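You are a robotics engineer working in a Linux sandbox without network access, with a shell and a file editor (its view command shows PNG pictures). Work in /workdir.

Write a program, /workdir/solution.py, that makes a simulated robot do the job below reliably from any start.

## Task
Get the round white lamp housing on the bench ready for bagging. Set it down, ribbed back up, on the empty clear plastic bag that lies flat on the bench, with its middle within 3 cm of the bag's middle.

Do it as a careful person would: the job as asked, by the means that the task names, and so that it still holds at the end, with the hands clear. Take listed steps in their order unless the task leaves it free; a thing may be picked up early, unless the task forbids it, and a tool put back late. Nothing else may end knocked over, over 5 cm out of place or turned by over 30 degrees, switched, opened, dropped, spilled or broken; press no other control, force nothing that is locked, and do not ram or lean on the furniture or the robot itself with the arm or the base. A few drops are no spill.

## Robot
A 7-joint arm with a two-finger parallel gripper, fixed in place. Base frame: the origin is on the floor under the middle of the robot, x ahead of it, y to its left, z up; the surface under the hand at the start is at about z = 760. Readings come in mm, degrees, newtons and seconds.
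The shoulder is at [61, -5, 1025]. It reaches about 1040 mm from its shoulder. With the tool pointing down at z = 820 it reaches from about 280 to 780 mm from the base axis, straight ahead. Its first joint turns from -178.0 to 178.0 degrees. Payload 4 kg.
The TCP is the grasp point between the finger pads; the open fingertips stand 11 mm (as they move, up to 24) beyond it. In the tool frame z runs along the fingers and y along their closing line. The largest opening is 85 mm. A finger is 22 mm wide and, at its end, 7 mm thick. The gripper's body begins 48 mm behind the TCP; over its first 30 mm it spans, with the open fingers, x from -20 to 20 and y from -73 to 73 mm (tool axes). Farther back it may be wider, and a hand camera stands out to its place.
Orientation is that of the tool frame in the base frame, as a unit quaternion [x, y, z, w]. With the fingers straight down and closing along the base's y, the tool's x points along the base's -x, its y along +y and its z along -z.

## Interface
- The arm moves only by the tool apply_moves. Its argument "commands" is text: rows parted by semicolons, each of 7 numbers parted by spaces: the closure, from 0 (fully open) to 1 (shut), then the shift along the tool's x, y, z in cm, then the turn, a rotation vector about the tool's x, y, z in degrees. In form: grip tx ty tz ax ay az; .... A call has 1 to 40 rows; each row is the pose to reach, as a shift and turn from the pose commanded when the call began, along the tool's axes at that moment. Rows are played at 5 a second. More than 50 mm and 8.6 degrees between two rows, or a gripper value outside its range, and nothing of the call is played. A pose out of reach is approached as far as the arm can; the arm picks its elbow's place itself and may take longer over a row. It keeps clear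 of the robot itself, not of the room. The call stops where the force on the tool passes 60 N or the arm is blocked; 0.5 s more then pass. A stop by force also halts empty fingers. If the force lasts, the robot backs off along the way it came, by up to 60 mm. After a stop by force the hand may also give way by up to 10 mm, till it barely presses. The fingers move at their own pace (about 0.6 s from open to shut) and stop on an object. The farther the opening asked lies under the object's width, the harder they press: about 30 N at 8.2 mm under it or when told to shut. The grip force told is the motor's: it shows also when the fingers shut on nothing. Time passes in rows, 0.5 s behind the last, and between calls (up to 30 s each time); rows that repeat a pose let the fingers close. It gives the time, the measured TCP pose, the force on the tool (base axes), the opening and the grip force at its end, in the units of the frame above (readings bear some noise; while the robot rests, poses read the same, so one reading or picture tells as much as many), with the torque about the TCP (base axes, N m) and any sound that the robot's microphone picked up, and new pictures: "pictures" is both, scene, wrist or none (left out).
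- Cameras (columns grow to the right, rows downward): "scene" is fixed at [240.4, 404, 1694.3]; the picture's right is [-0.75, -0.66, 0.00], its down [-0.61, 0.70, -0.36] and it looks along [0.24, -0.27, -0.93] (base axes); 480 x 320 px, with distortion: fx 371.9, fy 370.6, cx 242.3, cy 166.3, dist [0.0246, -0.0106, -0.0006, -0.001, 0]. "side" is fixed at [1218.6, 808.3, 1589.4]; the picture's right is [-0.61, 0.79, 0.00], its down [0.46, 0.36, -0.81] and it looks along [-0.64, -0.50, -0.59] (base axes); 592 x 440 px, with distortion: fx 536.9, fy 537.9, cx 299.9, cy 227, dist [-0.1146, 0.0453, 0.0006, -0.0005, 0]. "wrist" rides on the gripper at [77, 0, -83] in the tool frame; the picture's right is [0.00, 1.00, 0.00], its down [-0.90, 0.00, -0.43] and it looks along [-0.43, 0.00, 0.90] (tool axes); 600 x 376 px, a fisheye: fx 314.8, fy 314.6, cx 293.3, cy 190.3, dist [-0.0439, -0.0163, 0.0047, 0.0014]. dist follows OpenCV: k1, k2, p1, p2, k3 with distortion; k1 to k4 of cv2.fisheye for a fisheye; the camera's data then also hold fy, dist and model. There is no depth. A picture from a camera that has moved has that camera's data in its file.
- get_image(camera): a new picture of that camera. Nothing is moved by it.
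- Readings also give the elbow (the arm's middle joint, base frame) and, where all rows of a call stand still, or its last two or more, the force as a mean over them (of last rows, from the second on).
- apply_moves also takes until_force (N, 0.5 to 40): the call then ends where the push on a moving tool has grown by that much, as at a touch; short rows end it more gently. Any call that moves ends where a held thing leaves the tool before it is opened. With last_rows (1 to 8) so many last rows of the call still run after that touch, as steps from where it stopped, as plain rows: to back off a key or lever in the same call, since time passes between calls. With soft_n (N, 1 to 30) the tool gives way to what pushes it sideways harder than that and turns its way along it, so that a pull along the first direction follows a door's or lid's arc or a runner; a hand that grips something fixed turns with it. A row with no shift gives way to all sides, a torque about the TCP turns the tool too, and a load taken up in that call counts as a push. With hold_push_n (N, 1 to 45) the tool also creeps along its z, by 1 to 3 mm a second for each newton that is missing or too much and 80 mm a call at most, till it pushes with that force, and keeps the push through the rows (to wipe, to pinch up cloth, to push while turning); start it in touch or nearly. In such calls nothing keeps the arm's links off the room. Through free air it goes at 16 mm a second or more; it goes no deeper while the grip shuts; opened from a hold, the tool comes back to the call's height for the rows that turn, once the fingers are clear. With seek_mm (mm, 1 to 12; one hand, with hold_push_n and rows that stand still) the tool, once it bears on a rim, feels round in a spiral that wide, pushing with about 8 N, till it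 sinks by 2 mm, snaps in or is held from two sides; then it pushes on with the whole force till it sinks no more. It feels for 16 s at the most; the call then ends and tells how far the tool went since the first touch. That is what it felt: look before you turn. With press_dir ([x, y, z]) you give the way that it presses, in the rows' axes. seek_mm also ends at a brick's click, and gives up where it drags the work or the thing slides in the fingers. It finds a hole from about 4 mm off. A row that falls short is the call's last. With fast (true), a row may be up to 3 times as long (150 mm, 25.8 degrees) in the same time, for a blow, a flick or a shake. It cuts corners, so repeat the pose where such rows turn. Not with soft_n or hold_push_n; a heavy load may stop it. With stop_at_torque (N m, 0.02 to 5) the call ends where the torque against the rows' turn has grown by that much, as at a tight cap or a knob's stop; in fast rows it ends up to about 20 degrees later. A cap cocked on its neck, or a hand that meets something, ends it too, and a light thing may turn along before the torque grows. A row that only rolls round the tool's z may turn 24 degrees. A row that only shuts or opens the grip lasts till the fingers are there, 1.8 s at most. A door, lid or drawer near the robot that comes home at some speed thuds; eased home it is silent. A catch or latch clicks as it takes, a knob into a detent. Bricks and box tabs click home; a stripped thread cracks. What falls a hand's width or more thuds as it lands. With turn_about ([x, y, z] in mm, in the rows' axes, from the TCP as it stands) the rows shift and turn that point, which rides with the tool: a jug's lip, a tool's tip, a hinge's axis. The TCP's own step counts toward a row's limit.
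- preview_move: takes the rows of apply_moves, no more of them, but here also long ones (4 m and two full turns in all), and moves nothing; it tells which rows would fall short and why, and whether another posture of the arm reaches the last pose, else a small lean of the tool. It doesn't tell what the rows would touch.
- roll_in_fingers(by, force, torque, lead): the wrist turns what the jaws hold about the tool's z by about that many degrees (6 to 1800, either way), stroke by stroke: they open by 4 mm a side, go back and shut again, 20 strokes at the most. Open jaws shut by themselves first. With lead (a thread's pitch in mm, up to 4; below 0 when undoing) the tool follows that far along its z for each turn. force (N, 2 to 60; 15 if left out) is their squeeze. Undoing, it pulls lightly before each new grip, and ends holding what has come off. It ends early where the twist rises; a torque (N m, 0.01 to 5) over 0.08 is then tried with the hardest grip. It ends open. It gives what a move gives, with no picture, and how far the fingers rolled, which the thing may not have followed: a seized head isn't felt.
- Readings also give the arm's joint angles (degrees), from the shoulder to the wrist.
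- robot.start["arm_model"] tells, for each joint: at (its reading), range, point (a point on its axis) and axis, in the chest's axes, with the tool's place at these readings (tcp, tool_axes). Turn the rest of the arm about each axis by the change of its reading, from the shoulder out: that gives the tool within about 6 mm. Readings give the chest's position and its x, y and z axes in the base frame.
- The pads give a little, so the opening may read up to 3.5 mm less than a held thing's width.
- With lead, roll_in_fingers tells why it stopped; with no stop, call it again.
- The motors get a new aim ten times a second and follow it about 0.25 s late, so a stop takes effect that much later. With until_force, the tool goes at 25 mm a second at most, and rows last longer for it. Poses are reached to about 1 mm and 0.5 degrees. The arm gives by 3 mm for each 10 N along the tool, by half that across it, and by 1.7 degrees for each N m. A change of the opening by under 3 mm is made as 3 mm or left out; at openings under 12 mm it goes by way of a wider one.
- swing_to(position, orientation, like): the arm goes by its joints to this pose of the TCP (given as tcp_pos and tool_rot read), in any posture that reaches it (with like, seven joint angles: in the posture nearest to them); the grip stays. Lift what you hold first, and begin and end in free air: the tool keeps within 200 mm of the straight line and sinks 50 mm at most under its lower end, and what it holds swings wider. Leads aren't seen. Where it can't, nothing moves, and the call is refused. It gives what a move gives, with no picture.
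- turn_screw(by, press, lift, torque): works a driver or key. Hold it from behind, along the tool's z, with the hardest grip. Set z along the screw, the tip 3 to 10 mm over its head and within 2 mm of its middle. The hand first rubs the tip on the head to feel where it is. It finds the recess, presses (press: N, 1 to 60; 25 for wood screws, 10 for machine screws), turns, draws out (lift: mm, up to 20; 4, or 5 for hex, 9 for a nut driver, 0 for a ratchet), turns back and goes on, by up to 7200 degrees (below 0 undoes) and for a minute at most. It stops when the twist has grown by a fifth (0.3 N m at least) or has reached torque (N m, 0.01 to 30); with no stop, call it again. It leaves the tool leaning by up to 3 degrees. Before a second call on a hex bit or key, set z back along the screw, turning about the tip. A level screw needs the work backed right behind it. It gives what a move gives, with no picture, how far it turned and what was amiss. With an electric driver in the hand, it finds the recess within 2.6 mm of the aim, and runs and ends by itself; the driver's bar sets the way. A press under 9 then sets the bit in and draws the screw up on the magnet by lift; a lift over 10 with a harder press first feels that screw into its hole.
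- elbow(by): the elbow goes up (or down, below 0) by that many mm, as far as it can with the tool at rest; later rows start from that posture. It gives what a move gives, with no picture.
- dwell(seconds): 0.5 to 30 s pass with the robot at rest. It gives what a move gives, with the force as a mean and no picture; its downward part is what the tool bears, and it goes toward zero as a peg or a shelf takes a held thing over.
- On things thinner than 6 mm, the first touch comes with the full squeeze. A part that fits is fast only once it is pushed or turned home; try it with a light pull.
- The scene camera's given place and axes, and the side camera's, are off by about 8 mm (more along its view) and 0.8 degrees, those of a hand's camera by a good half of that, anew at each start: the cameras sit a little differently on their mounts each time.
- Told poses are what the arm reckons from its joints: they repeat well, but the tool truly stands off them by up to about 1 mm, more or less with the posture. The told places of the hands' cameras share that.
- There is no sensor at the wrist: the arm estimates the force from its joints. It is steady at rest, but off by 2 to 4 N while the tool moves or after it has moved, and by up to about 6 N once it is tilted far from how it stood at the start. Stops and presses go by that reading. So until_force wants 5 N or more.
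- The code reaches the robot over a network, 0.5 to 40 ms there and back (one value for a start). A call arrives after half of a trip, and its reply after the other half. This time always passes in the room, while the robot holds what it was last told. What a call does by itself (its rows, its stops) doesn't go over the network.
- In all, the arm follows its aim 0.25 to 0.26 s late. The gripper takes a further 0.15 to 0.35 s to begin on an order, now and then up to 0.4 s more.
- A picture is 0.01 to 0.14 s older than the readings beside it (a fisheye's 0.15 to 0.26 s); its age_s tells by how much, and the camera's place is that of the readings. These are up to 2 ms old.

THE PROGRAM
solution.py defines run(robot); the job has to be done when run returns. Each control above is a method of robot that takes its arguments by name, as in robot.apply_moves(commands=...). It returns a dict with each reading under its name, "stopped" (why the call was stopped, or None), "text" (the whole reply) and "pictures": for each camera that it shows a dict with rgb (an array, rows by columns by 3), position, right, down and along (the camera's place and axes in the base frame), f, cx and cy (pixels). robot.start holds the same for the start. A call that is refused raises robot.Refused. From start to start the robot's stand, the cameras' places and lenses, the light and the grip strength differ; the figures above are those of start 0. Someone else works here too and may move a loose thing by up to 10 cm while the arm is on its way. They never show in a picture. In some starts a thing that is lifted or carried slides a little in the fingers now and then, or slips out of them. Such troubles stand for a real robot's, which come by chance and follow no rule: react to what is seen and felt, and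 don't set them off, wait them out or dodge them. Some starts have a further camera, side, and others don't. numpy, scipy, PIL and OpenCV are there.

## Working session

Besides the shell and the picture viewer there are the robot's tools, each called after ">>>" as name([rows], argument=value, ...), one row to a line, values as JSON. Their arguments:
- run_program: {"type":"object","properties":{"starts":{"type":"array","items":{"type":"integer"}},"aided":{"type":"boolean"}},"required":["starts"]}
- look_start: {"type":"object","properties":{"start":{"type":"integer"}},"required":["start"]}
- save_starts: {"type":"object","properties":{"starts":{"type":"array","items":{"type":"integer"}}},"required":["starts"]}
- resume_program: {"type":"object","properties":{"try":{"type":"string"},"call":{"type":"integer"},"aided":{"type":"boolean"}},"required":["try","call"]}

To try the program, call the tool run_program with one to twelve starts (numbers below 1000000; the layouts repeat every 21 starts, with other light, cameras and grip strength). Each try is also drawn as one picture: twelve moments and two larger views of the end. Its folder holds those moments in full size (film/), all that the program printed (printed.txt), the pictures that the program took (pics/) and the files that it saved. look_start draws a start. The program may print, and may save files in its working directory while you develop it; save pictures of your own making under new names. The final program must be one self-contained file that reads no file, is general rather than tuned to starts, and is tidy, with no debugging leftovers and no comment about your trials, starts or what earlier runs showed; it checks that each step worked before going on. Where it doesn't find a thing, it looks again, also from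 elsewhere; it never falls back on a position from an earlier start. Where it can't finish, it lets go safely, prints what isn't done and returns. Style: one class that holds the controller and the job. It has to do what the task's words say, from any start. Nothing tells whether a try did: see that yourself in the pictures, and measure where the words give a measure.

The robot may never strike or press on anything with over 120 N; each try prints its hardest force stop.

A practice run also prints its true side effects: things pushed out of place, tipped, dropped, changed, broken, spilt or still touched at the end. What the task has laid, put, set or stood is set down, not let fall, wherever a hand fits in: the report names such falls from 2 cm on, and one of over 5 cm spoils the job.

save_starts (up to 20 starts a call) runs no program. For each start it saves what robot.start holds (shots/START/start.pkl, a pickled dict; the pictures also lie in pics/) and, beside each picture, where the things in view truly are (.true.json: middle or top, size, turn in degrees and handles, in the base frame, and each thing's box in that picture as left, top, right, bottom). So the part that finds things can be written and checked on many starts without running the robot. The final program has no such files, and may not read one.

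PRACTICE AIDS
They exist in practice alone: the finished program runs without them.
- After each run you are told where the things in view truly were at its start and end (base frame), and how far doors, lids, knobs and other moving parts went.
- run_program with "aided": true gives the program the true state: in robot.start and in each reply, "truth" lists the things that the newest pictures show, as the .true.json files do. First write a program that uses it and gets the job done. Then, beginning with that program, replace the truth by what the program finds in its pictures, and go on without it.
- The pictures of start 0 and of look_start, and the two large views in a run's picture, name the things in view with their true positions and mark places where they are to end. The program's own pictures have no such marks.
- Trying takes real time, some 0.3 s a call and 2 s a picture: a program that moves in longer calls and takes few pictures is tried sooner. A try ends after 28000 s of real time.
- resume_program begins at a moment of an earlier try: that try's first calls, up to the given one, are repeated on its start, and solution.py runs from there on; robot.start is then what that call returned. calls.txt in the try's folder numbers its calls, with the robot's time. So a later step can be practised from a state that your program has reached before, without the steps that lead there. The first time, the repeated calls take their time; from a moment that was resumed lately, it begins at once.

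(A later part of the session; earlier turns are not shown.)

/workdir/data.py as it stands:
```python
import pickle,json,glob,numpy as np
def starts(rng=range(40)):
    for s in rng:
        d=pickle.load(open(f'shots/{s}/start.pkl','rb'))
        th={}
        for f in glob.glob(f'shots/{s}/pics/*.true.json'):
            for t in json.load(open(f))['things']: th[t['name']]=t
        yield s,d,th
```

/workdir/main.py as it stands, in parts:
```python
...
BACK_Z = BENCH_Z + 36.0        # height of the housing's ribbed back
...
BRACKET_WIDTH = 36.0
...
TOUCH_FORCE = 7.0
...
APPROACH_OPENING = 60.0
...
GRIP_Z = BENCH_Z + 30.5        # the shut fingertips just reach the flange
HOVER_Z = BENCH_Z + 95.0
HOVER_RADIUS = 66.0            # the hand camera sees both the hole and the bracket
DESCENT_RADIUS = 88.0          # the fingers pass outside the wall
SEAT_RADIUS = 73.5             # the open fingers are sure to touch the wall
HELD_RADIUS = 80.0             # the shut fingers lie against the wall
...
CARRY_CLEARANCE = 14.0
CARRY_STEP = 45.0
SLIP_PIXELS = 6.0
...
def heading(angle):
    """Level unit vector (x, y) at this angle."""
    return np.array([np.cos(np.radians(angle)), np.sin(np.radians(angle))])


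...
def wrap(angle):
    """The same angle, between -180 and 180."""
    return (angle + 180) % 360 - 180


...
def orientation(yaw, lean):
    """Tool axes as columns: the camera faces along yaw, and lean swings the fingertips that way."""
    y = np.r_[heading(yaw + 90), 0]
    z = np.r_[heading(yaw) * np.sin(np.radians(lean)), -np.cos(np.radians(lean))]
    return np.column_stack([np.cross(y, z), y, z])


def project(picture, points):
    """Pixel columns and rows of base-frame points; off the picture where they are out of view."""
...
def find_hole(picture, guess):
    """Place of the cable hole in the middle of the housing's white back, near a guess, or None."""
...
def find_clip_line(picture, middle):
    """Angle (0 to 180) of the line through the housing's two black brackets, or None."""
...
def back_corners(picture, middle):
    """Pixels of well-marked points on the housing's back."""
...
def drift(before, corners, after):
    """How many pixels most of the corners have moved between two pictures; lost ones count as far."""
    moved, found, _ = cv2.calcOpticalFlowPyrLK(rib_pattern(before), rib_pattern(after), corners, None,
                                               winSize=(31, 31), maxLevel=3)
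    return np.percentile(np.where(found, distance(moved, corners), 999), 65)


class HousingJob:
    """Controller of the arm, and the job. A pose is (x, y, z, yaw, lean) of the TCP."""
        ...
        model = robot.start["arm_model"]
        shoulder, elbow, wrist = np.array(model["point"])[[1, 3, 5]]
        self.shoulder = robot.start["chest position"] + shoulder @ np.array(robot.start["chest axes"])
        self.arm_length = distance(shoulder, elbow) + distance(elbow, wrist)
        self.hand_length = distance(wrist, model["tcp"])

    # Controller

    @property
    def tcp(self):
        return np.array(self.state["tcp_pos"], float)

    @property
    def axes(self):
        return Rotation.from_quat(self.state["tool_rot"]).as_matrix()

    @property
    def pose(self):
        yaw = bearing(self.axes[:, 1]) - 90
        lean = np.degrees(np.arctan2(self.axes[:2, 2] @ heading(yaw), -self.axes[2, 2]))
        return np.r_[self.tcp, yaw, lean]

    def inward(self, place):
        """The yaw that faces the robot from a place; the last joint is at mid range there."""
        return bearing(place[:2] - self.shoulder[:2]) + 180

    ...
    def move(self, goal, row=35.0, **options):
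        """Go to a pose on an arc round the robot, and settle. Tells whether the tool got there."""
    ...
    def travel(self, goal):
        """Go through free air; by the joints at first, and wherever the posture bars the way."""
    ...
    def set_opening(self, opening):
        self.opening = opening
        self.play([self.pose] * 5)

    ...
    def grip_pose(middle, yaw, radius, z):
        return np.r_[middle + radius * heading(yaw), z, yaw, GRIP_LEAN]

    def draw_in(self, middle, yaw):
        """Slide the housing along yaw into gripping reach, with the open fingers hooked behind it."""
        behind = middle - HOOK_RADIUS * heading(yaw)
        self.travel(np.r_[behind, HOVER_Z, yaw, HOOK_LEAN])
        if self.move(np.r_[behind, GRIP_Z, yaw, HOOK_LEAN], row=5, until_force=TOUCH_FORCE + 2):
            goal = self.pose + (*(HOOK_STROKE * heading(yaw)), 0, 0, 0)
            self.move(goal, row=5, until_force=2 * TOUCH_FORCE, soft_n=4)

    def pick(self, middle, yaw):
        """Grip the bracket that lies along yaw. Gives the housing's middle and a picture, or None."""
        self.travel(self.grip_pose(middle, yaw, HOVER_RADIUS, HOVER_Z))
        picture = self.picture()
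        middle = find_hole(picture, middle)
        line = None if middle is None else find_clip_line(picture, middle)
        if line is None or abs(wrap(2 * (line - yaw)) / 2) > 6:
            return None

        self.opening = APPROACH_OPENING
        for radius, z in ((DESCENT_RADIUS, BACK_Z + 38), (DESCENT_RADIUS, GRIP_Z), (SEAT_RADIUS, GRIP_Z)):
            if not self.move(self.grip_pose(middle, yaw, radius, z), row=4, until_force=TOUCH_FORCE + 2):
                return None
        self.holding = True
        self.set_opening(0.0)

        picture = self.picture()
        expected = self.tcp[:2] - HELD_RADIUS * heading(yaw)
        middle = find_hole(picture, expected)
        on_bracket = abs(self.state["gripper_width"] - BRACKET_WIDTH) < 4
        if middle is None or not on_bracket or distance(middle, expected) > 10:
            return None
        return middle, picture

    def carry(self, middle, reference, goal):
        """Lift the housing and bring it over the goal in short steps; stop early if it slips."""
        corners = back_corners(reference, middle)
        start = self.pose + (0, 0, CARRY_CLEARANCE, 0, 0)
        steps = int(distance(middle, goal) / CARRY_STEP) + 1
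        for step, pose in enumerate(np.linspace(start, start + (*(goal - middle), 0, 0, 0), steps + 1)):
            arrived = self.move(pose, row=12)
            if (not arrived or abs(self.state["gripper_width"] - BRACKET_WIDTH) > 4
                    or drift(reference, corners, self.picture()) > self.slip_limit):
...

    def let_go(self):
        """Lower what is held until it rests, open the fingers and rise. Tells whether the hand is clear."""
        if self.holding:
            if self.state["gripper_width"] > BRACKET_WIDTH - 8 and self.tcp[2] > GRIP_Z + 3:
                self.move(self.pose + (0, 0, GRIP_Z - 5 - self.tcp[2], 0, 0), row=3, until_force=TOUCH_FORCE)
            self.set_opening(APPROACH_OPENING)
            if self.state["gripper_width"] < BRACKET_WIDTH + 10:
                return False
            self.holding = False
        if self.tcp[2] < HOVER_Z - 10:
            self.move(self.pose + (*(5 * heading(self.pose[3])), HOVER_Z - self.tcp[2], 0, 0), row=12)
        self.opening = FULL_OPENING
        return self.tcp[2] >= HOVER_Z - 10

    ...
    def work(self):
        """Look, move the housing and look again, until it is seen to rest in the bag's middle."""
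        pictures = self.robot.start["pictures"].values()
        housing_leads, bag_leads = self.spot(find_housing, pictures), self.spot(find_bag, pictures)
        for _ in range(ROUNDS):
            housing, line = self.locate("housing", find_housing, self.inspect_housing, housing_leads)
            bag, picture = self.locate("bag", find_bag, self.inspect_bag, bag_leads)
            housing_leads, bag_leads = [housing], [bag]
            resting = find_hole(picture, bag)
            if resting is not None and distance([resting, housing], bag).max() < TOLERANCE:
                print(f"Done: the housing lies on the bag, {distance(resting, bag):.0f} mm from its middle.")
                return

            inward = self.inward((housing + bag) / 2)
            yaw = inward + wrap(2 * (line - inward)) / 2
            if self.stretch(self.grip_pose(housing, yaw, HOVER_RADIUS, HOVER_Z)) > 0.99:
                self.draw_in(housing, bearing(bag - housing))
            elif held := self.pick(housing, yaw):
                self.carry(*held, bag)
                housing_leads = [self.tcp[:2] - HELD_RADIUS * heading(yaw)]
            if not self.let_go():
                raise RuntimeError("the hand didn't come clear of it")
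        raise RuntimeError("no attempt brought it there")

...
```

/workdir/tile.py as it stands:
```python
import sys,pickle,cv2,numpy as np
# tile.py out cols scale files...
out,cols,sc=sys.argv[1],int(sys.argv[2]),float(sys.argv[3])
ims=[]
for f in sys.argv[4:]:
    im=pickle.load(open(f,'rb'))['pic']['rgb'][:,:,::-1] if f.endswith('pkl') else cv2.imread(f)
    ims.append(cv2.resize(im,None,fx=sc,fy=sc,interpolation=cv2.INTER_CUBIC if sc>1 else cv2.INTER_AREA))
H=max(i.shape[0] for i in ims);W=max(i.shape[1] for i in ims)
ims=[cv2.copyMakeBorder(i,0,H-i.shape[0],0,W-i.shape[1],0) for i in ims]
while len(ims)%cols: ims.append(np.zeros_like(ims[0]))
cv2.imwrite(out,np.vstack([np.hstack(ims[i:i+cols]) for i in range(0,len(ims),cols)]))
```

View /workdir/v1.png

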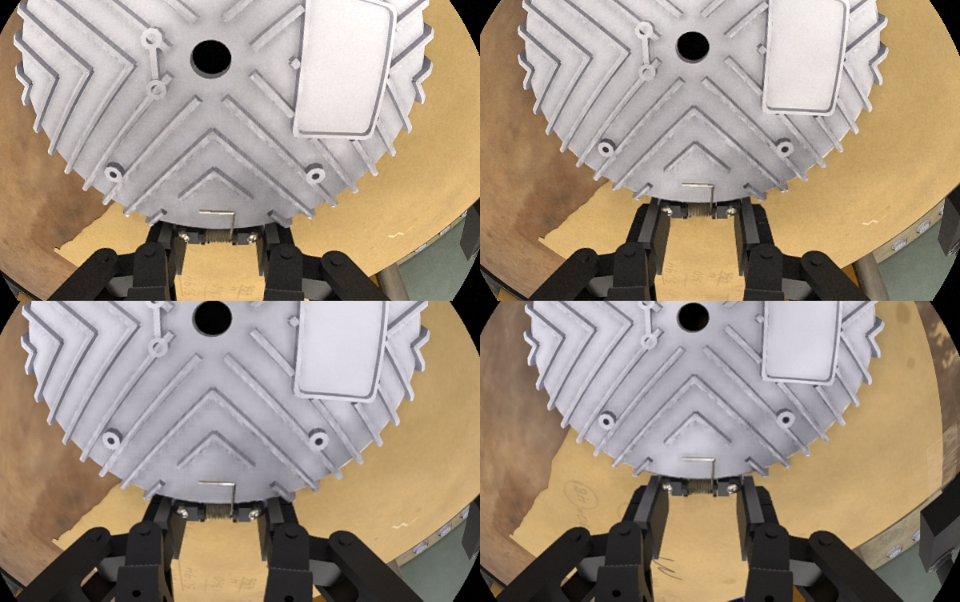

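```bash
cd /workdir && cat > t_fov.py <<'EOF'
from main import *
import main as M, glob, json
from data import starts
class R: pass
rows=[]
for s,d,th in starts():
    r=R(); r.start=d; j=HousingJob(r); p=d['pictures']['wrist']; A=j.axes
    out=[p['f'],p['cy'],*j.camera_mount,np.degrees(np.arcsin((A.T@p['along'])[0])),p['rgb'].shape[0]]
    for rad,z in((HOVER_RADIUS,HOVER_Z),(HELD_RADIUS,GRIP_Z)):
        pose=j.grip_pose(np.array([600.,400]),140,rad,z); B=orientation(*pose[3:])
        q=dict(p,position=pose[:3]+B@j.camera_mount,**{k:B@A.T@p[k] for k in('right','down','along')})
        u,v=project(q,np.array([[600,400,BACK_Z],[*(np.array([600,400])+10*heading(140)),BACK_Z]])); out+=[v[0],(v[1]-v[0])/10]
    rows.append(out)
np.set_printoptions(precision=1,suppress=True,linewidth=150); rows=np.array(rows)
print('f cy mount(3) tilt H | hover row, px/mm | grip row, px/mm'); print(rows.min(0)); print(rows.mean(0)); print(rows.std(0)); print(rows.max(0))
EOF
python t_fov.py
```

```text
f cy mount(3) tilt H | hover row, px/mm | grip row, px/mm
[314.8 190.3  76.3  -0.6 -83.7 -25.7 376.   53.4   2.3  44.    4.6]
[314.8 190.3  76.8  -0.1 -83.4 -25.5 376.   55.4   2.3  46.9   4.6]
[0.  0.  0.3 0.3 0.1 0.1 0.  0.8 0.  1.4 0. ]
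[314.8 190.3  77.4   0.6 -83.1 -25.3 376.   56.8   2.3  49.5   4.6]
```

```bash
cd /workdir && python - <<'EOF'
s=open('main.py').read()
def rep(a,b):
    global s
    assert s.count(a)==1,a
    s=s.replace(a,b)
rep('''    def draw_in(self''','''    @property
    def on_bracket(self):
        return abs(self.state["gripper_width"] - BRACKET_WIDTH) < 4

    @property
    def held_middle(self):
        """Where the housing's middle is while a bracket is gripped."""
        return self.tcp[:2] - HELD_RADIUS * heading(self.pose[3])

    def draw_in(self''')
old=s[s.index('    def pick('):s.index('    def let_go')]
new='''    def pick(self, middle, yaw):
        """Look once more from just above, and grip the bracket that lies along yaw. Tells if it is held."""
        self.travel(self.grip_pose(middle, yaw, HOVER_RADIUS, HOVER_Z))
        picture = self.picture()
        middle = find_hole(picture, middle)
        line = None if middle is None else find_clip_line(picture, middle)
        if line is None or abs(wrap(2 * (line - yaw)) / 2) > 6:
            return False

        self.opening = APPROACH_OPENING
        for radius, z in ((DESCENT_RADIUS, BACK_Z + 38), (DESCENT_RADIUS, GRIP_Z), (SEAT_RADIUS, GRIP_Z)):
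            if not self.move(self.grip_pose(middle, yaw, radius, z), row=4, until_force=TOUCH_FORCE + 2):
                return False
        self.holding = True
        self.set_opening(0.0)
        return self.on_bracket

    def carry(self, goal):
        """Lift the housing and bring it over the goal in short steps; stop early if it slips."""
        reference = self.picture()
        corners = back_corners(reference, self.held_middle)
        lifted = self.pose + (0, 0, CARRY_CLEARANCE, 0, 0)
        way = np.r_[goal - self.held_middle, 0, 0, 0]
        for share in np.linspace(0, 1, int(np.linalg.norm(way) / CARRY_STEP) + 2):
            if not (self.move(lifted + share * way, row=12) and self.on_bracket
                    and drift(reference, corners, self.picture()) < self.slip_limit):
                print("The housing has slipped or snagged; setting it down before going on.")
                if share == 0:
                    self.slip_limit += SLIP_PIXELS / 2    # weak fingers let it sag at every lift
                return

'''
s=s.replace(old,new)
rep('''            elif held := self.pick(housing, yaw):
                self.carry(*held, bag)
                housing_leads = [self.tcp[:2] - HELD_RADIUS * heading(yaw)]
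''','''            elif self.pick(housing, yaw):
                self.carry(bag)
                housing_leads = [self.held_middle]
''')
rep('if self.state["gripper_width"] > BRACKET_WIDTH - 8 and self.tcp[2] > GRIP_Z + 3:','if self.on_bracket and self.tcp[2] > GRIP_Z + 3:')
open('main.py','w').write(s)
EOF
awk 'length>110' main.py; cp main.py solution.py && python -c "import solution" && echo ok
```

```text
ok
```

>>> run_program(starts=[50021,61132,72243,83354,94465,105576,216687,327798,438809,549910,651027,762138])

```text
start 50021: the program ran to its end; ended at 66 s after 45 calls; force stops 0; side effects: none; picture: runs/020_start50021/film.png
truly, at the start (base frame, mm): downlight housing middle [618.0, 372.0, 781.0], turned 140.0 degrees; polybag middle [500.0, -6.0, 760.0]; spring clip middle [558.0, 423.0, 785.0], turned to -0.0 degrees (shut 0.0, open 145.0)
truly, at the end (base frame, mm): downlight housing middle [505.0, -8.0, 780.0], turned 140.0 degrees; polybag middle [500.0, -6.0, 760.0]; spring clip middle [444.0, 43.0, 783.0], turned to -0.0 degrees (shut 0.0, open 145.0); spring clip middle [566.0, -59.0, 783.0], turned to -0.0 degrees (shut 0.0, open 145.0)
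truly, parts that move: spring clip turns from 0 (shut) to 145 (open) degrees: -0 at the start, -0 to -0 on the way, -0 at the end; spring clip turns from 0 (shut) to 145 (open) degrees: -0 at the start, -0 to -0 on the way, -0 at the end; spring clip turns from 0 (shut) to 145 (open) degrees: -0 at the start, -0 to -0 on the way, -0 at the end; spring clip turns from 0 (shut) to 145 (open) degrees: -0 at the start, -0 to -0 on the way, -0 at the end; spring clip turns from 0 (shut) to 145 (open) degrees: -0 at the start, -0 to -0 on the way, -0 at the end; spring clip turns from 0 (shut) to 145 (open) degrees: -0 at the start, -0 to -0 on the way, -0 at the end; spring clip turns from 0 (shut) to 145 (open) degrees: -0 at the start, -0 to -0 on the way, -0 at the end; spring clip turns from 0 (shut) to 145 (open) degrees: -0 at the start, -0 to -0 on the way, -0 at the end
Done: the housing lies on the bag, 4 mm from its middle.

start 61132: the program ran to its end; ended at 67 s after 45 calls; force stops 0; side effects: none; picture: runs/020_start61132/film.png
truly, at the start (base frame, mm): downlight housing middle [618.0, 422.0, 781.0], turned 140.0 degrees; polybag middle [500.0, 44.0, 760.0]; spring clip middle [558.0, 473.0, 785.0], turned to -0.0 degrees (shut 0.0, open 145.0)
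truly, at the end (base frame, mm): downlight housing middle [500.0, 39.0, 780.0], turned 140.0 degrees; polybag middle [500.0, 44.0, 760.0]; spring clip middle [440.0, 90.0, 783.0], turned to -0.0 degrees (shut 0.0, open 145.0); spring clip middle [561.0, -12.0, 783.0], turned to -0.0 degrees (shut 0.0, open 145.0)
truly, parts that move: spring clip turns from 0 (shut) to 145 (open) degrees: -0 at the start, -0 to -0 on the way, -0 at the end; spring clip turns from 0 (shut) to 145 (open) degrees: -0 at the start, -0 to -0 on the way, -0 at the end; spring clip turns from 0 (shut) to 145 (open) degrees: -0 at the start, -0 to -0 on the way, -0 at the end; spring clip turns from 0 (shut) to 145 (open) degrees: -0 at the start, -0 to -0 on the way, -0 at the end; spring clip turns from 0 (shut) to 145 (open) degrees: -0 at the start, -0 to -0 on the way, -0 at the end; spring clip turns from 0 (shut) to 145 (open) degrees: -0 at the start, -0 to -0 on the way, -0 at the end; spring clip turns from 0 (shut) to 145 (open) degrees: -0 at the start, -0 to -0 on the way, -0 at the end; spring clip turns from 0 (shut) to 145 (open) degrees: -0 at the start, -0 to -0 on the way, -0 at the end
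Done: the housing lies on the bag, 2 mm from its middle.

start 72243: the program ran to its end; ended at 92 s after 65 calls; force stops 0; side effects: none; picture: runs/020_start72243/film.png
truly, at the start (base frame, mm): downlight housing middle [568.0, 422.0, 781.0], turned 140.0 degrees; polybag middle [450.0, 44.0, 760.0]; spring clip middle [508.0, 473.0, 785.0], turned to -0.0 degrees (shut 0.0, open 145.0); spring clip middle [629.0, 371.0, 783.0], turned to -0.0 degrees (shut 0.0, open 145.0)
truly, at the end (base frame, mm): downlight housing middle [453.0, 42.0, 780.0], turned 143.0 degrees; polybag middle [450.0, 44.0, 760.0]; spring clip middle [390.0, 90.0, 783.0], turned to -0.0 degrees (shut 0.0, open 145.0); spring clip middle [516.0, -6.0, 783.0], turned to -0.0 degrees (shut 0.0, open 145.0)
truly, parts that move: spring clip turns from 0 (shut) to 145 (open) degrees: -0 at the start, -0 to -0 on the way, -0 at the end; spring clip turns from 0 (shut) to 145 (open) degrees: -0 at the start, -0 to -0 on the way, -0 at the end; spring clip turns from 0 (shut) to 145 (open) degrees: -0 at the start, -0 to -0 on the way, -0 at the end; spring clip turns from 0 (shut) to 145 (open) degrees: -0 at the start, -0 to -0 on the way, -0 at the end; spring clip turns from 0 (shut) to 145 (open) degrees: -0 at the start, -0 to -0 on the way, -0 at the end; spring clip turns from 0 (shut) to 145 (open) degrees: -0 at the start, -0 to -0 on the way, -0 at the end; spring clip turns from 0 (shut) to 145 (open) degrees: -0 at the start, -0 to -0 on the way, -0 at the end; spring clip turns from 0 (shut) to 145 (open) degrees: -0 at the start, -0 to -0 on the way, -0 at the end
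The housing has slipped or snagged; setting it down before going on.
Done: the housing lies on the bag, 3 mm from its middle.

start 83354: the program ran to its end; ended at 192 s after 125 calls; force stops 0; side effects: none; picture: runs/020_start83354/film.png
truly, at the start (base frame, mm): downlight housing middle [618.0, 372.0, 781.0], turned 140.0 degrees; polybag middle [500.0, -6.0, 760.0]
truly, at the end (base frame, mm): downlight housing middle [501.0, -10.0, 780.0], turned 139.0 degrees; polybag middle [501.0, -7.0, 760.0]; spring clip middle [441.0, 42.0, 783.0], turned to -0.0 degrees (shut 0.0, open 145.0); spring clip middle [561.0, -62.0, 783.0], turned to -0.0 degrees (shut 0.0, open 145.0)
truly, parts that move: spring clip turns from 0 (shut) to 145 (open) degrees: -0 at the start, -0 to -0 on the way, -0 at the end; spring clip turns from 0 (shut) to 145 (open) degrees: -0 at the start, -0 to -0 on the way, -0 at the end; spring clip turns from 0 (shut) to 145 (open) degrees: -0 at the start, -0 to -0 on the way, -0 at the end; spring clip turns from 0 (shut) to 145 (open) degrees: -0 at the start, -0 to -0 on the way, -0 at the end; spring clip turns from 0 (shut) to 145 (open) degrees: -0 at the start, -0 to -0 on the way, -0 at the end; spring clip turns from 0 (shut) to 145 (open) degrees: -0 at the start, -0 to -0 on the way, -0 at the end; spring clip turns from 0 (shut) to 145 (open) degrees: -0 at the start, -0 to -0 on the way, -0 at the end; spring clip turns from 0 (shut) to 145 (open) degrees: -0 at the start, -0 to -0 on the way, -0 at the end
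The housing has slipped or snagged; setting it down before going on.
The housing has slipped or snagged; setting it down before going on.
The housing has slipped or snagged; setting it down before going on.
The housing has slipped or snagged; setting it down before going on.
The housing has slipped or snagged; setting it down before going on.
Done: the housing lies on the bag, 1 mm from its middle.

start 94465: the program ran to its end; ended at 66 s after 45 calls; force stops 0; side effects: none; picture: runs/020_start94465/film.png
truly, at the start (base frame, mm): downlight housing middle [618.0, 422.0, 781.0], turned 140.0 degrees; polybag middle [500.0, 44.0, 760.0]
truly, at the end (base frame, mm): downlight housing middle [502.0, 39.0, 780.0], turned 140.0 degrees; polybag middle [500.0, 44.0, 760.0]; spring clip middle [441.0, 90.0, 783.0], turned to -0.0 degrees (shut 0.0, open 145.0); spring clip middle [563.0, -11.0, 783.0], turned to -0.0 degrees (shut 0.0, open 145.0)
truly, parts that move: spring clip turns from 0 (shut) to 145 (open) degrees: -0 at the start, -0 to -0 on the way, -0 at the end; spring clip turns from 0 (shut) to 145 (open) degrees: -0 at the start, -0 to -0 on the way, -0 at the end; spring clip turns from 0 (shut) to 145 (open) degrees: -0 at the start, -0 to -0 on the way, -0 at the end; spring clip turns from 0 (shut) to 145 (open) degrees: -0 at the start, -0 to -0 on the way, -0 at the end; spring clip turns from 0 (shut) to 145 (open) degrees: -0 at the start, -0 to -0 on the way, -0 at the end; spring clip turns from 0 (shut) to 145 (open) degrees: -0 at the start, -0 to -0 on the way, -0 at the end; spring clip turns from 0 (shut) to 145 (open) degrees: -0 at the start, -0 to -0 on the way, -0 at the end; spring clip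 turns from 0 (shut) to 145 (open) degrees: -0 at the start, -0 to -0 on the way, -0 at the end
Done: the housing lies on the bag, 2 mm from its middle.

start 105576: the program ran to its end; ended at 91 s after 61 calls; force stops 0; side effects: none; picture: runs/020_start105576/film.png
truly, at the start (base frame, mm): downlight housing middle [618.0, 422.0, 781.0], turned 140.0 degrees; polybag middle [500.0, 44.0, 760.0]
truly, at the end (base frame, mm): downlight housing middle [501.0, 45.0, 780.0], turned 141.0 degrees; polybag middle [500.0, 44.0, 760.0]; spring clip middle [439.0, 95.0, 783.0], turned to -0.0 degrees (shut 0.0, open 145.0); spring clip middle [563.0, -4.0, 783.0], turned to -0.0 degrees (shut 0.0, open 145.0)
truly, parts that move: spring clip turns from 0 (shut) to 145 (open) degrees: -0 at the start, -0 to -0 on the way, -0 at the end; spring clip turns from 0 (shut) to 145 (open) degrees: -0 at the start, -0 to -0 on the way, -0 at the end; spring clip turns from 0 (shut) to 145 (open) degrees: -0 at the start, -0 to -0 on the way, -0 at the end; spring clip turns from 0 (shut) to 145 (open) degrees: -0 at the start, -0 to -0 on the way, -0 at the end; spring clip turns from 0 (shut) to 145 (open) degrees: -0 at the start, -0 to -0 on the way, -0 at the end; spring clip turns from 0 (shut) to 145 (open) degrees: -0 at the start, -0 to -0 on the way, -0 at the end; spring clip turns from 0 (shut) to 145 (open) degrees: -0 at the start, -0 to -0 on the way, -0 at the end; spring clip turns from 0 (shut) to 145 (open) degrees: -0 at the start, -0 to -0 on the way, -0 at the end
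The housing has slipped or snagged; setting it down before going on.
The housing has slipped or snagged; setting it down before going on.
Done: the housing lies on the bag, 4 mm from its middle.

start 216687: the program ran to its end; ended at 68 s after 45 calls; force stops 0; side effects: none; picture: runs/020_start216687/film.png
truly, at the start (base frame, mm): downlight housing middle [618.0, 422.0, 781.0], turned 140.0 degrees; polybag middle [500.0, 44.0, 760.0]
truly, at the end (base frame, mm): downlight housing middle [501.0, 41.0, 780.0], turned 139.0 degrees; polybag middle [500.0, 44.0, 760.0]; spring clip middle [441.0, 92.0, 783.0], turned to -0.0 degrees (shut 0.0, open 145.0); spring clip middle [561.0, -11.0, 783.0], turned to -0.0 degrees (shut 0.0, open 145.0)
truly, parts that move: spring clip turns from 0 (shut) to 145 (open) degrees: -0 at the start, -0 to -0 on the way, -0 at the end; spring clip turns from 0 (shut) to 145 (open) degrees: -0 at the start, -0 to -0 on the way, -0 at the end; spring clip turns from 0 (shut) to 145 (open) degrees: -0 at the start, -0 to -0 on the way, -0 at the end; spring clip turns from 0 (shut) to 145 (open) degrees: -0 at the start, -0 to -0 on the way, -0 at the end; spring clip turns from 0 (shut) to 145 (open) degrees: -0 at the start, -0 to -0 on the way, -0 at the end; spring clip turns from 0 (shut) to 145 (open) degrees: -0 at the start, -0 to -0 on the way, -0 at the end; spring clip turns from 0 (shut) to 145 (open) degrees: -0 at the start, -0 to -0 on the way, -0 at the end; spring clip turns from 0 (shut) to 145 (open) degrees: -0 at the start, -0 to -0 on the way, -0 at the end
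Done: the housing lies on the bag, 1 mm from its middle.

start 327798: the program ran to its end; ended at 66 s after 45 calls; force stops 0; side effects: none; picture: runs/020_start327798/film.png
truly, at the start (base frame, mm): downlight housing middle [618.0, 422.0, 781.0], turned 140.0 degrees; polybag middle [500.0, 44.0, 760.0]; spring clip middle [558.0, 473.0, 785.0], turned to -0.0 degrees (shut 0.0, open 145.0); spring clip middle [679.0, 371.0, 783.0], turned to -0.0 degrees (shut 0.0, open 145.0)
truly, at the end (base frame, mm): downlight housing middle [502.0, 40.0, 780.0], turned 140.0 degrees; polybag middle [500.0, 44.0, 760.0]; spring clip middle [441.0, 92.0, 783.0], turned to -0.0 degrees (shut 0.0, open 145.0); spring clip middle [562.0, -11.0, 783.0], turned to -0.0 degrees (shut 0.0, open 145.0)
truly, parts that move: spring clip turns from 0 (shut) to 145 (open) degrees: -0 at the start, -0 to -0 on the way, -0 at the end; spring clip turns from 0 (shut) to 145 (open) degrees: -0 at the start, -0 to -0 on the way, -0 at the end; spring clip turns from 0 (shut) to 145 (open) degrees: -0 at the start, -0 to -0 on the way, -0 at the end; spring clip turns from 0 (shut) to 145 (open) degrees: -0 at the start, -0 to -0 on the way, -0 at the end; spring clip turns from 0 (shut) to 145 (open) degrees: -0 at the start, -0 to -0 on the way, -0 at the end; spring clip turns from 0 (shut) to 145 (open) degrees: -0 at the start, -0 to -0 on the way, -0 at the end; spring clip turns from 0 (shut) to 145 (open) degrees: -0 at the start, -0 to -0 on the way, -0 at the end; spring clip turns from 0 (shut) to 145 (open) degrees: -0 at the start, -0 to -0 on the way, -0 at the end
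Done: the housing lies on the bag, 2 mm from its middle.

start 438809: the program ran to its end; ended at 66 s after 45 calls; force stops 0; side effects: none; picture: runs/020_start438809/film.png
truly, at the start (base frame, mm): downlight housing middle [618.0, 372.0, 781.0], turned 140.0 degrees; polybag middle [500.0, -6.0, 760.0]
truly, at the end (base frame, mm): downlight housing middle [498.0, -12.0, 780.0], turned 139.0 degrees; polybag middle [500.0, -6.0, 760.0]; spring clip middle [438.0, 40.0, 783.0], turned to -0.0 degrees (shut 0.0, open 145.0); spring clip middle [558.0, -64.0, 783.0], turned to -0.0 degrees (shut 0.0, open 145.0)
truly, parts that move: spring clip turns from 0 (shut) to 145 (open) degrees: -0 at the start, -0 to -0 on the way, -0 at the end; spring clip turns from 0 (shut) to 145 (open) degrees: -0 at the start, -0 to -0 on the way, -0 at the end; spring clip turns from 0 (shut) to 145 (open) degrees: -0 at the start, -0 to -0 on the way, -0 at the end; spring clip turns from 0 (shut) to 145 (open) degrees: -0 at the start, -0 to -0 on the way, -0 at the end; spring clip turns from 0 (shut) to 145 (open) degrees: -0 at the start, -0 to -0 on the way, -0 at the end; spring clip turns from 0 (shut) to 145 (open) degrees: -0 at the start, -0 to -0 on the way, -0 at the end; spring clip turns from 0 (shut) to 145 (open) degrees: -0 at the start, -0 to -0 on the way, -0 at the end; spring clip turns from 0 (shut) to 145 (open) degrees: -0 at the start, -0 to -0 on the way, -0 at the end
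Done: the housing lies on the bag, 3 mm from its middle.

start 549910: the program ran to its end; ended at 190 s after 123 calls; force stops 0; side effects: none; picture: runs/020_start549910/film.png
truly, at the start (base frame, mm): downlight housing middle [618.0, 422.0, 781.0], turned 140.0 degrees; polybag middle [500.0, 44.0, 760.0]; spring clip middle [558.0, 473.0, 785.0], turned to -0.0 degrees (shut 0.0, open 145.0)
truly, at the end (base frame, mm): downlight housing middle [504.0, 40.0, 780.0], turned 140.0 degrees; polybag middle [501.0, 42.0, 760.0]; spring clip middle [443.0, 91.0, 783.0], turned to -0.0 degrees (shut 0.0, open 145.0); spring clip middle [564.0, -12.0, 783.0], turned to -0.0 degrees (shut 0.0, open 145.0)
truly, parts that move: spring clip turns from 0 (shut) to 145 (open) degrees: -0 at the start, -0 to -0 on the way, -0 at the end; spring clip turns from 0 (shut) to 145 (open) degrees: -0 at the start, -0 to -0 on the way, -0 at the end; spring clip turns from 0 (shut) to 145 (open) degrees: -0 at the start, -0 to -0 on the way, -0 at the end; spring clip turns from 0 (shut) to 145 (open) degrees: -0 at the start, -0 to -0 on the way, -0 at the end; spring clip turns from 0 (shut) to 145 (open) degrees: -0 at the start, -0 to -0 on the way, -0 at the end; spring clip turns from 0 (shut) to 145 (open) degrees: -0 at the start, -0 to -0 on the way, -0 at the end; spring clip turns from 0 (shut) to 145 (open) degrees: -0 at the start, -0 to -0 on the way, -0 at the end; spring clip turns from 0 (shut) to 145 (open) degrees: -0 at the start, -0 to -0 on the way, -0 at the end
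The housing has slipped or snagged; setting it down before going on.
The housing has slipped or snagged; setting it down before going on.
The housing has slipped or snagged; setting it down before going on.
The housing has slipped or snagged; setting it down before going on.
The housing has slipped or snagged; setting it down before going on.
Done: the housing lies on the bag, 3 mm from its middle.

start 651027: the program ran to its end; ended at 88 s after 61 calls; force stops 0; side effects: none; picture: runs/020_start651027/film.png
truly, at the start (base frame, mm): downlight housing middle [568.0, 422.0, 781.0], turned 140.0 degrees; polybag middle [450.0, 44.0, 760.0]
truly, at the end (base frame, mm): downlight housing middle [453.0, 40.0, 780.0], turned 146.0 degrees; polybag middle [450.0, 44.0, 760.0]; spring clip middle [388.0, 85.0, 783.0], turned to -0.0 degrees (shut 0.0, open 145.0); spring clip middle [519.0, -4.0, 783.0], turned to -0.0 degrees (shut 0.0, open 145.0)
truly, parts that move: spring clip turns from 0 (shut) to 145 (open) degrees: -0 at the start, -0 to -0 on the way, -0 at the end; spring clip turns from 0 (shut) to 145 (open) degrees: -0 at the start, -0 to -0 on the way, -0 at the end; spring clip turns from 0 (shut) to 145 (open) degrees: -0 at the start, -0 to -0 on the way, -0 at the end; spring clip turns from 0 (shut) to 145 (open) degrees: -0 at the start, -0 to -0 on the way, -0 at the end; spring clip turns from 0 (shut) to 145 (open) degrees: -0 at the start, -0 to -0 on the way, -0 at the end; spring clip turns from 0 (shut) to 145 (open) degrees: -0 at the start, -0 to -0 on the way, -0 at the end; spring clip turns from 0 (shut) to 145 (open) degrees: -0 at the start, -0 to -0 on the way, -0 at the end; spring clip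 turns from 0 (shut) to 145 (open) degrees: -0 at the start, -0 to -0 on the way, -0 at the end
The housing has slipped or snagged; setting it down before going on.
Done: the housing lies on the bag, 4 mm from its middle.

start 762138: the program ran to its end; ended at 67 s after 45 calls; force stops 0; side effects: none; picture: runs/020_start762138/film.png
truly, at the start (base frame, mm): downlight housing middle [568.0, 422.0, 781.0], turned 140.0 degrees; polybag middle [450.0, 44.0, 760.0]; spring clip middle [629.0, 371.0, 783.0], turned to -0.0 degrees (shut 0.0, open 145.0)
truly, at the end (base frame, mm): downlight housing middle [450.0, 42.0, 780.0], turned 140.0 degrees; polybag middle [450.0, 44.0, 760.0]; spring clip middle [389.0, 92.0, 783.0], turned to -0.0 degrees (shut 0.0, open 145.0); spring clip middle [511.0, -9.0, 783.0], turned to -0.0 degrees (shut 0.0, open 145.0)
truly, parts that move: spring clip turns from 0 (shut) to 145 (open) degrees: -0 at the start, -0 to -0 on the way, -0 at the end; spring clip turns from 0 (shut) to 145 (open) degrees: -0 at the start, -0 to -0 on the way, -0 at the end; spring clip turns from 0 (shut) to 145 (open) degrees: -0 at the start, -0 to -0 on the way, -0 at the end; spring clip turns from 0 (shut) to 145 (open) degrees: -0 at the start, -0 to -0 on the way, -0 at the end; spring clip turns from 0 (shut) to 145 (open) degrees: -0 at the start, -0 to -0 on the way, -0 at the end; spring clip turns from 0 (shut) to 145 (open) degrees: -0 at the start, -0 to -0 on the way, -0 at the end; spring clip turns from 0 (shut) to 145 (open) degrees: -0 at the start, -0 to -0 on the way, -0 at the end; spring clip turns from 0 (shut) to 145 (open) degrees: -0 at the start, -0 to -0 on the way, -0 at the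 end
Done: the housing lies on the bag, 0 mm from its middle.
```

```bash
cd /workdir && cmp solution.py main.py && echo same && wc -l solution.py && python tile.py v1.png 4 0.6 $(for d in runs/020_*; do ls $d/pics/*wrist.png | tail -1; done) && ls -d runs/020_* && for d in runs/020_*; do echo "== $d"; cat $d/printed.txt; done
```

```text
same
542 solution.py
runs/020_start105576
runs/020_start216687
runs/020_start327798
runs/020_start438809
runs/020_start50021
runs/020_start549910
runs/020_start61132
runs/020_start651027
runs/020_start72243
runs/020_start762138
runs/020_start83354
runs/020_start94465
== runs/020_start105576
The housing has slipped or snagged; setting it down before going on.
The housing has slipped or snagged; setting it down before going on.
Done: the housing lies on the bag, 4 mm from its middle.
== runs/020_start216687
Done: the housing lies on the bag, 1 mm from its middle.
== runs/020_start327798
Done: the housing lies on the bag, 2 mm from its middle.
== runs/020_start438809
Done: the housing lies on the bag, 3 mm from its middle.
== runs/020_start50021
Done: the housing lies on the bag, 4 mm from its middle.
== runs/020_start549910
The housing has slipped or snagged; setting it down before going on.
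The housing has slipped or snagged; setting it down before going on.
The housing has slipped or snagged; setting it down before going on.
The housing has slipped or snagged; setting it down before going on.
The housing has slipped or snagged; setting it down before going on.
Done: the housing lies on the bag, 3 mm from its middle.
== runs/020_start61132
Done: the housing lies on the bag, 2 mm from its middle.
== runs/020_start651027
The housing has slipped or snagged; setting it down before going on.
Done: the housing lies on the bag, 4 mm from its middle.
== runs/020_start72243
The housing has slipped or snagged; setting it down before going on.
Done: the housing lies on the bag, 3 mm from its middle.
== runs/020_start762138
Done: the housing lies on the bag, 0 mm from its middle.
== runs/020_start83354
The housing has slipped or snagged; setting it down before going on.
The housing has slipped or snagged; setting it down before going on.
The housing has slipped or snagged; setting it down before going on.
The housing has slipped or snagged; setting it down before going on.
The housing has slipped or snagged; setting it down before going on.
Done: the housing lies on the bag, 1 mm from its middle.
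== runs/020_start94465
Done: the housing lies on the bag, 2 mm from its middle.
```

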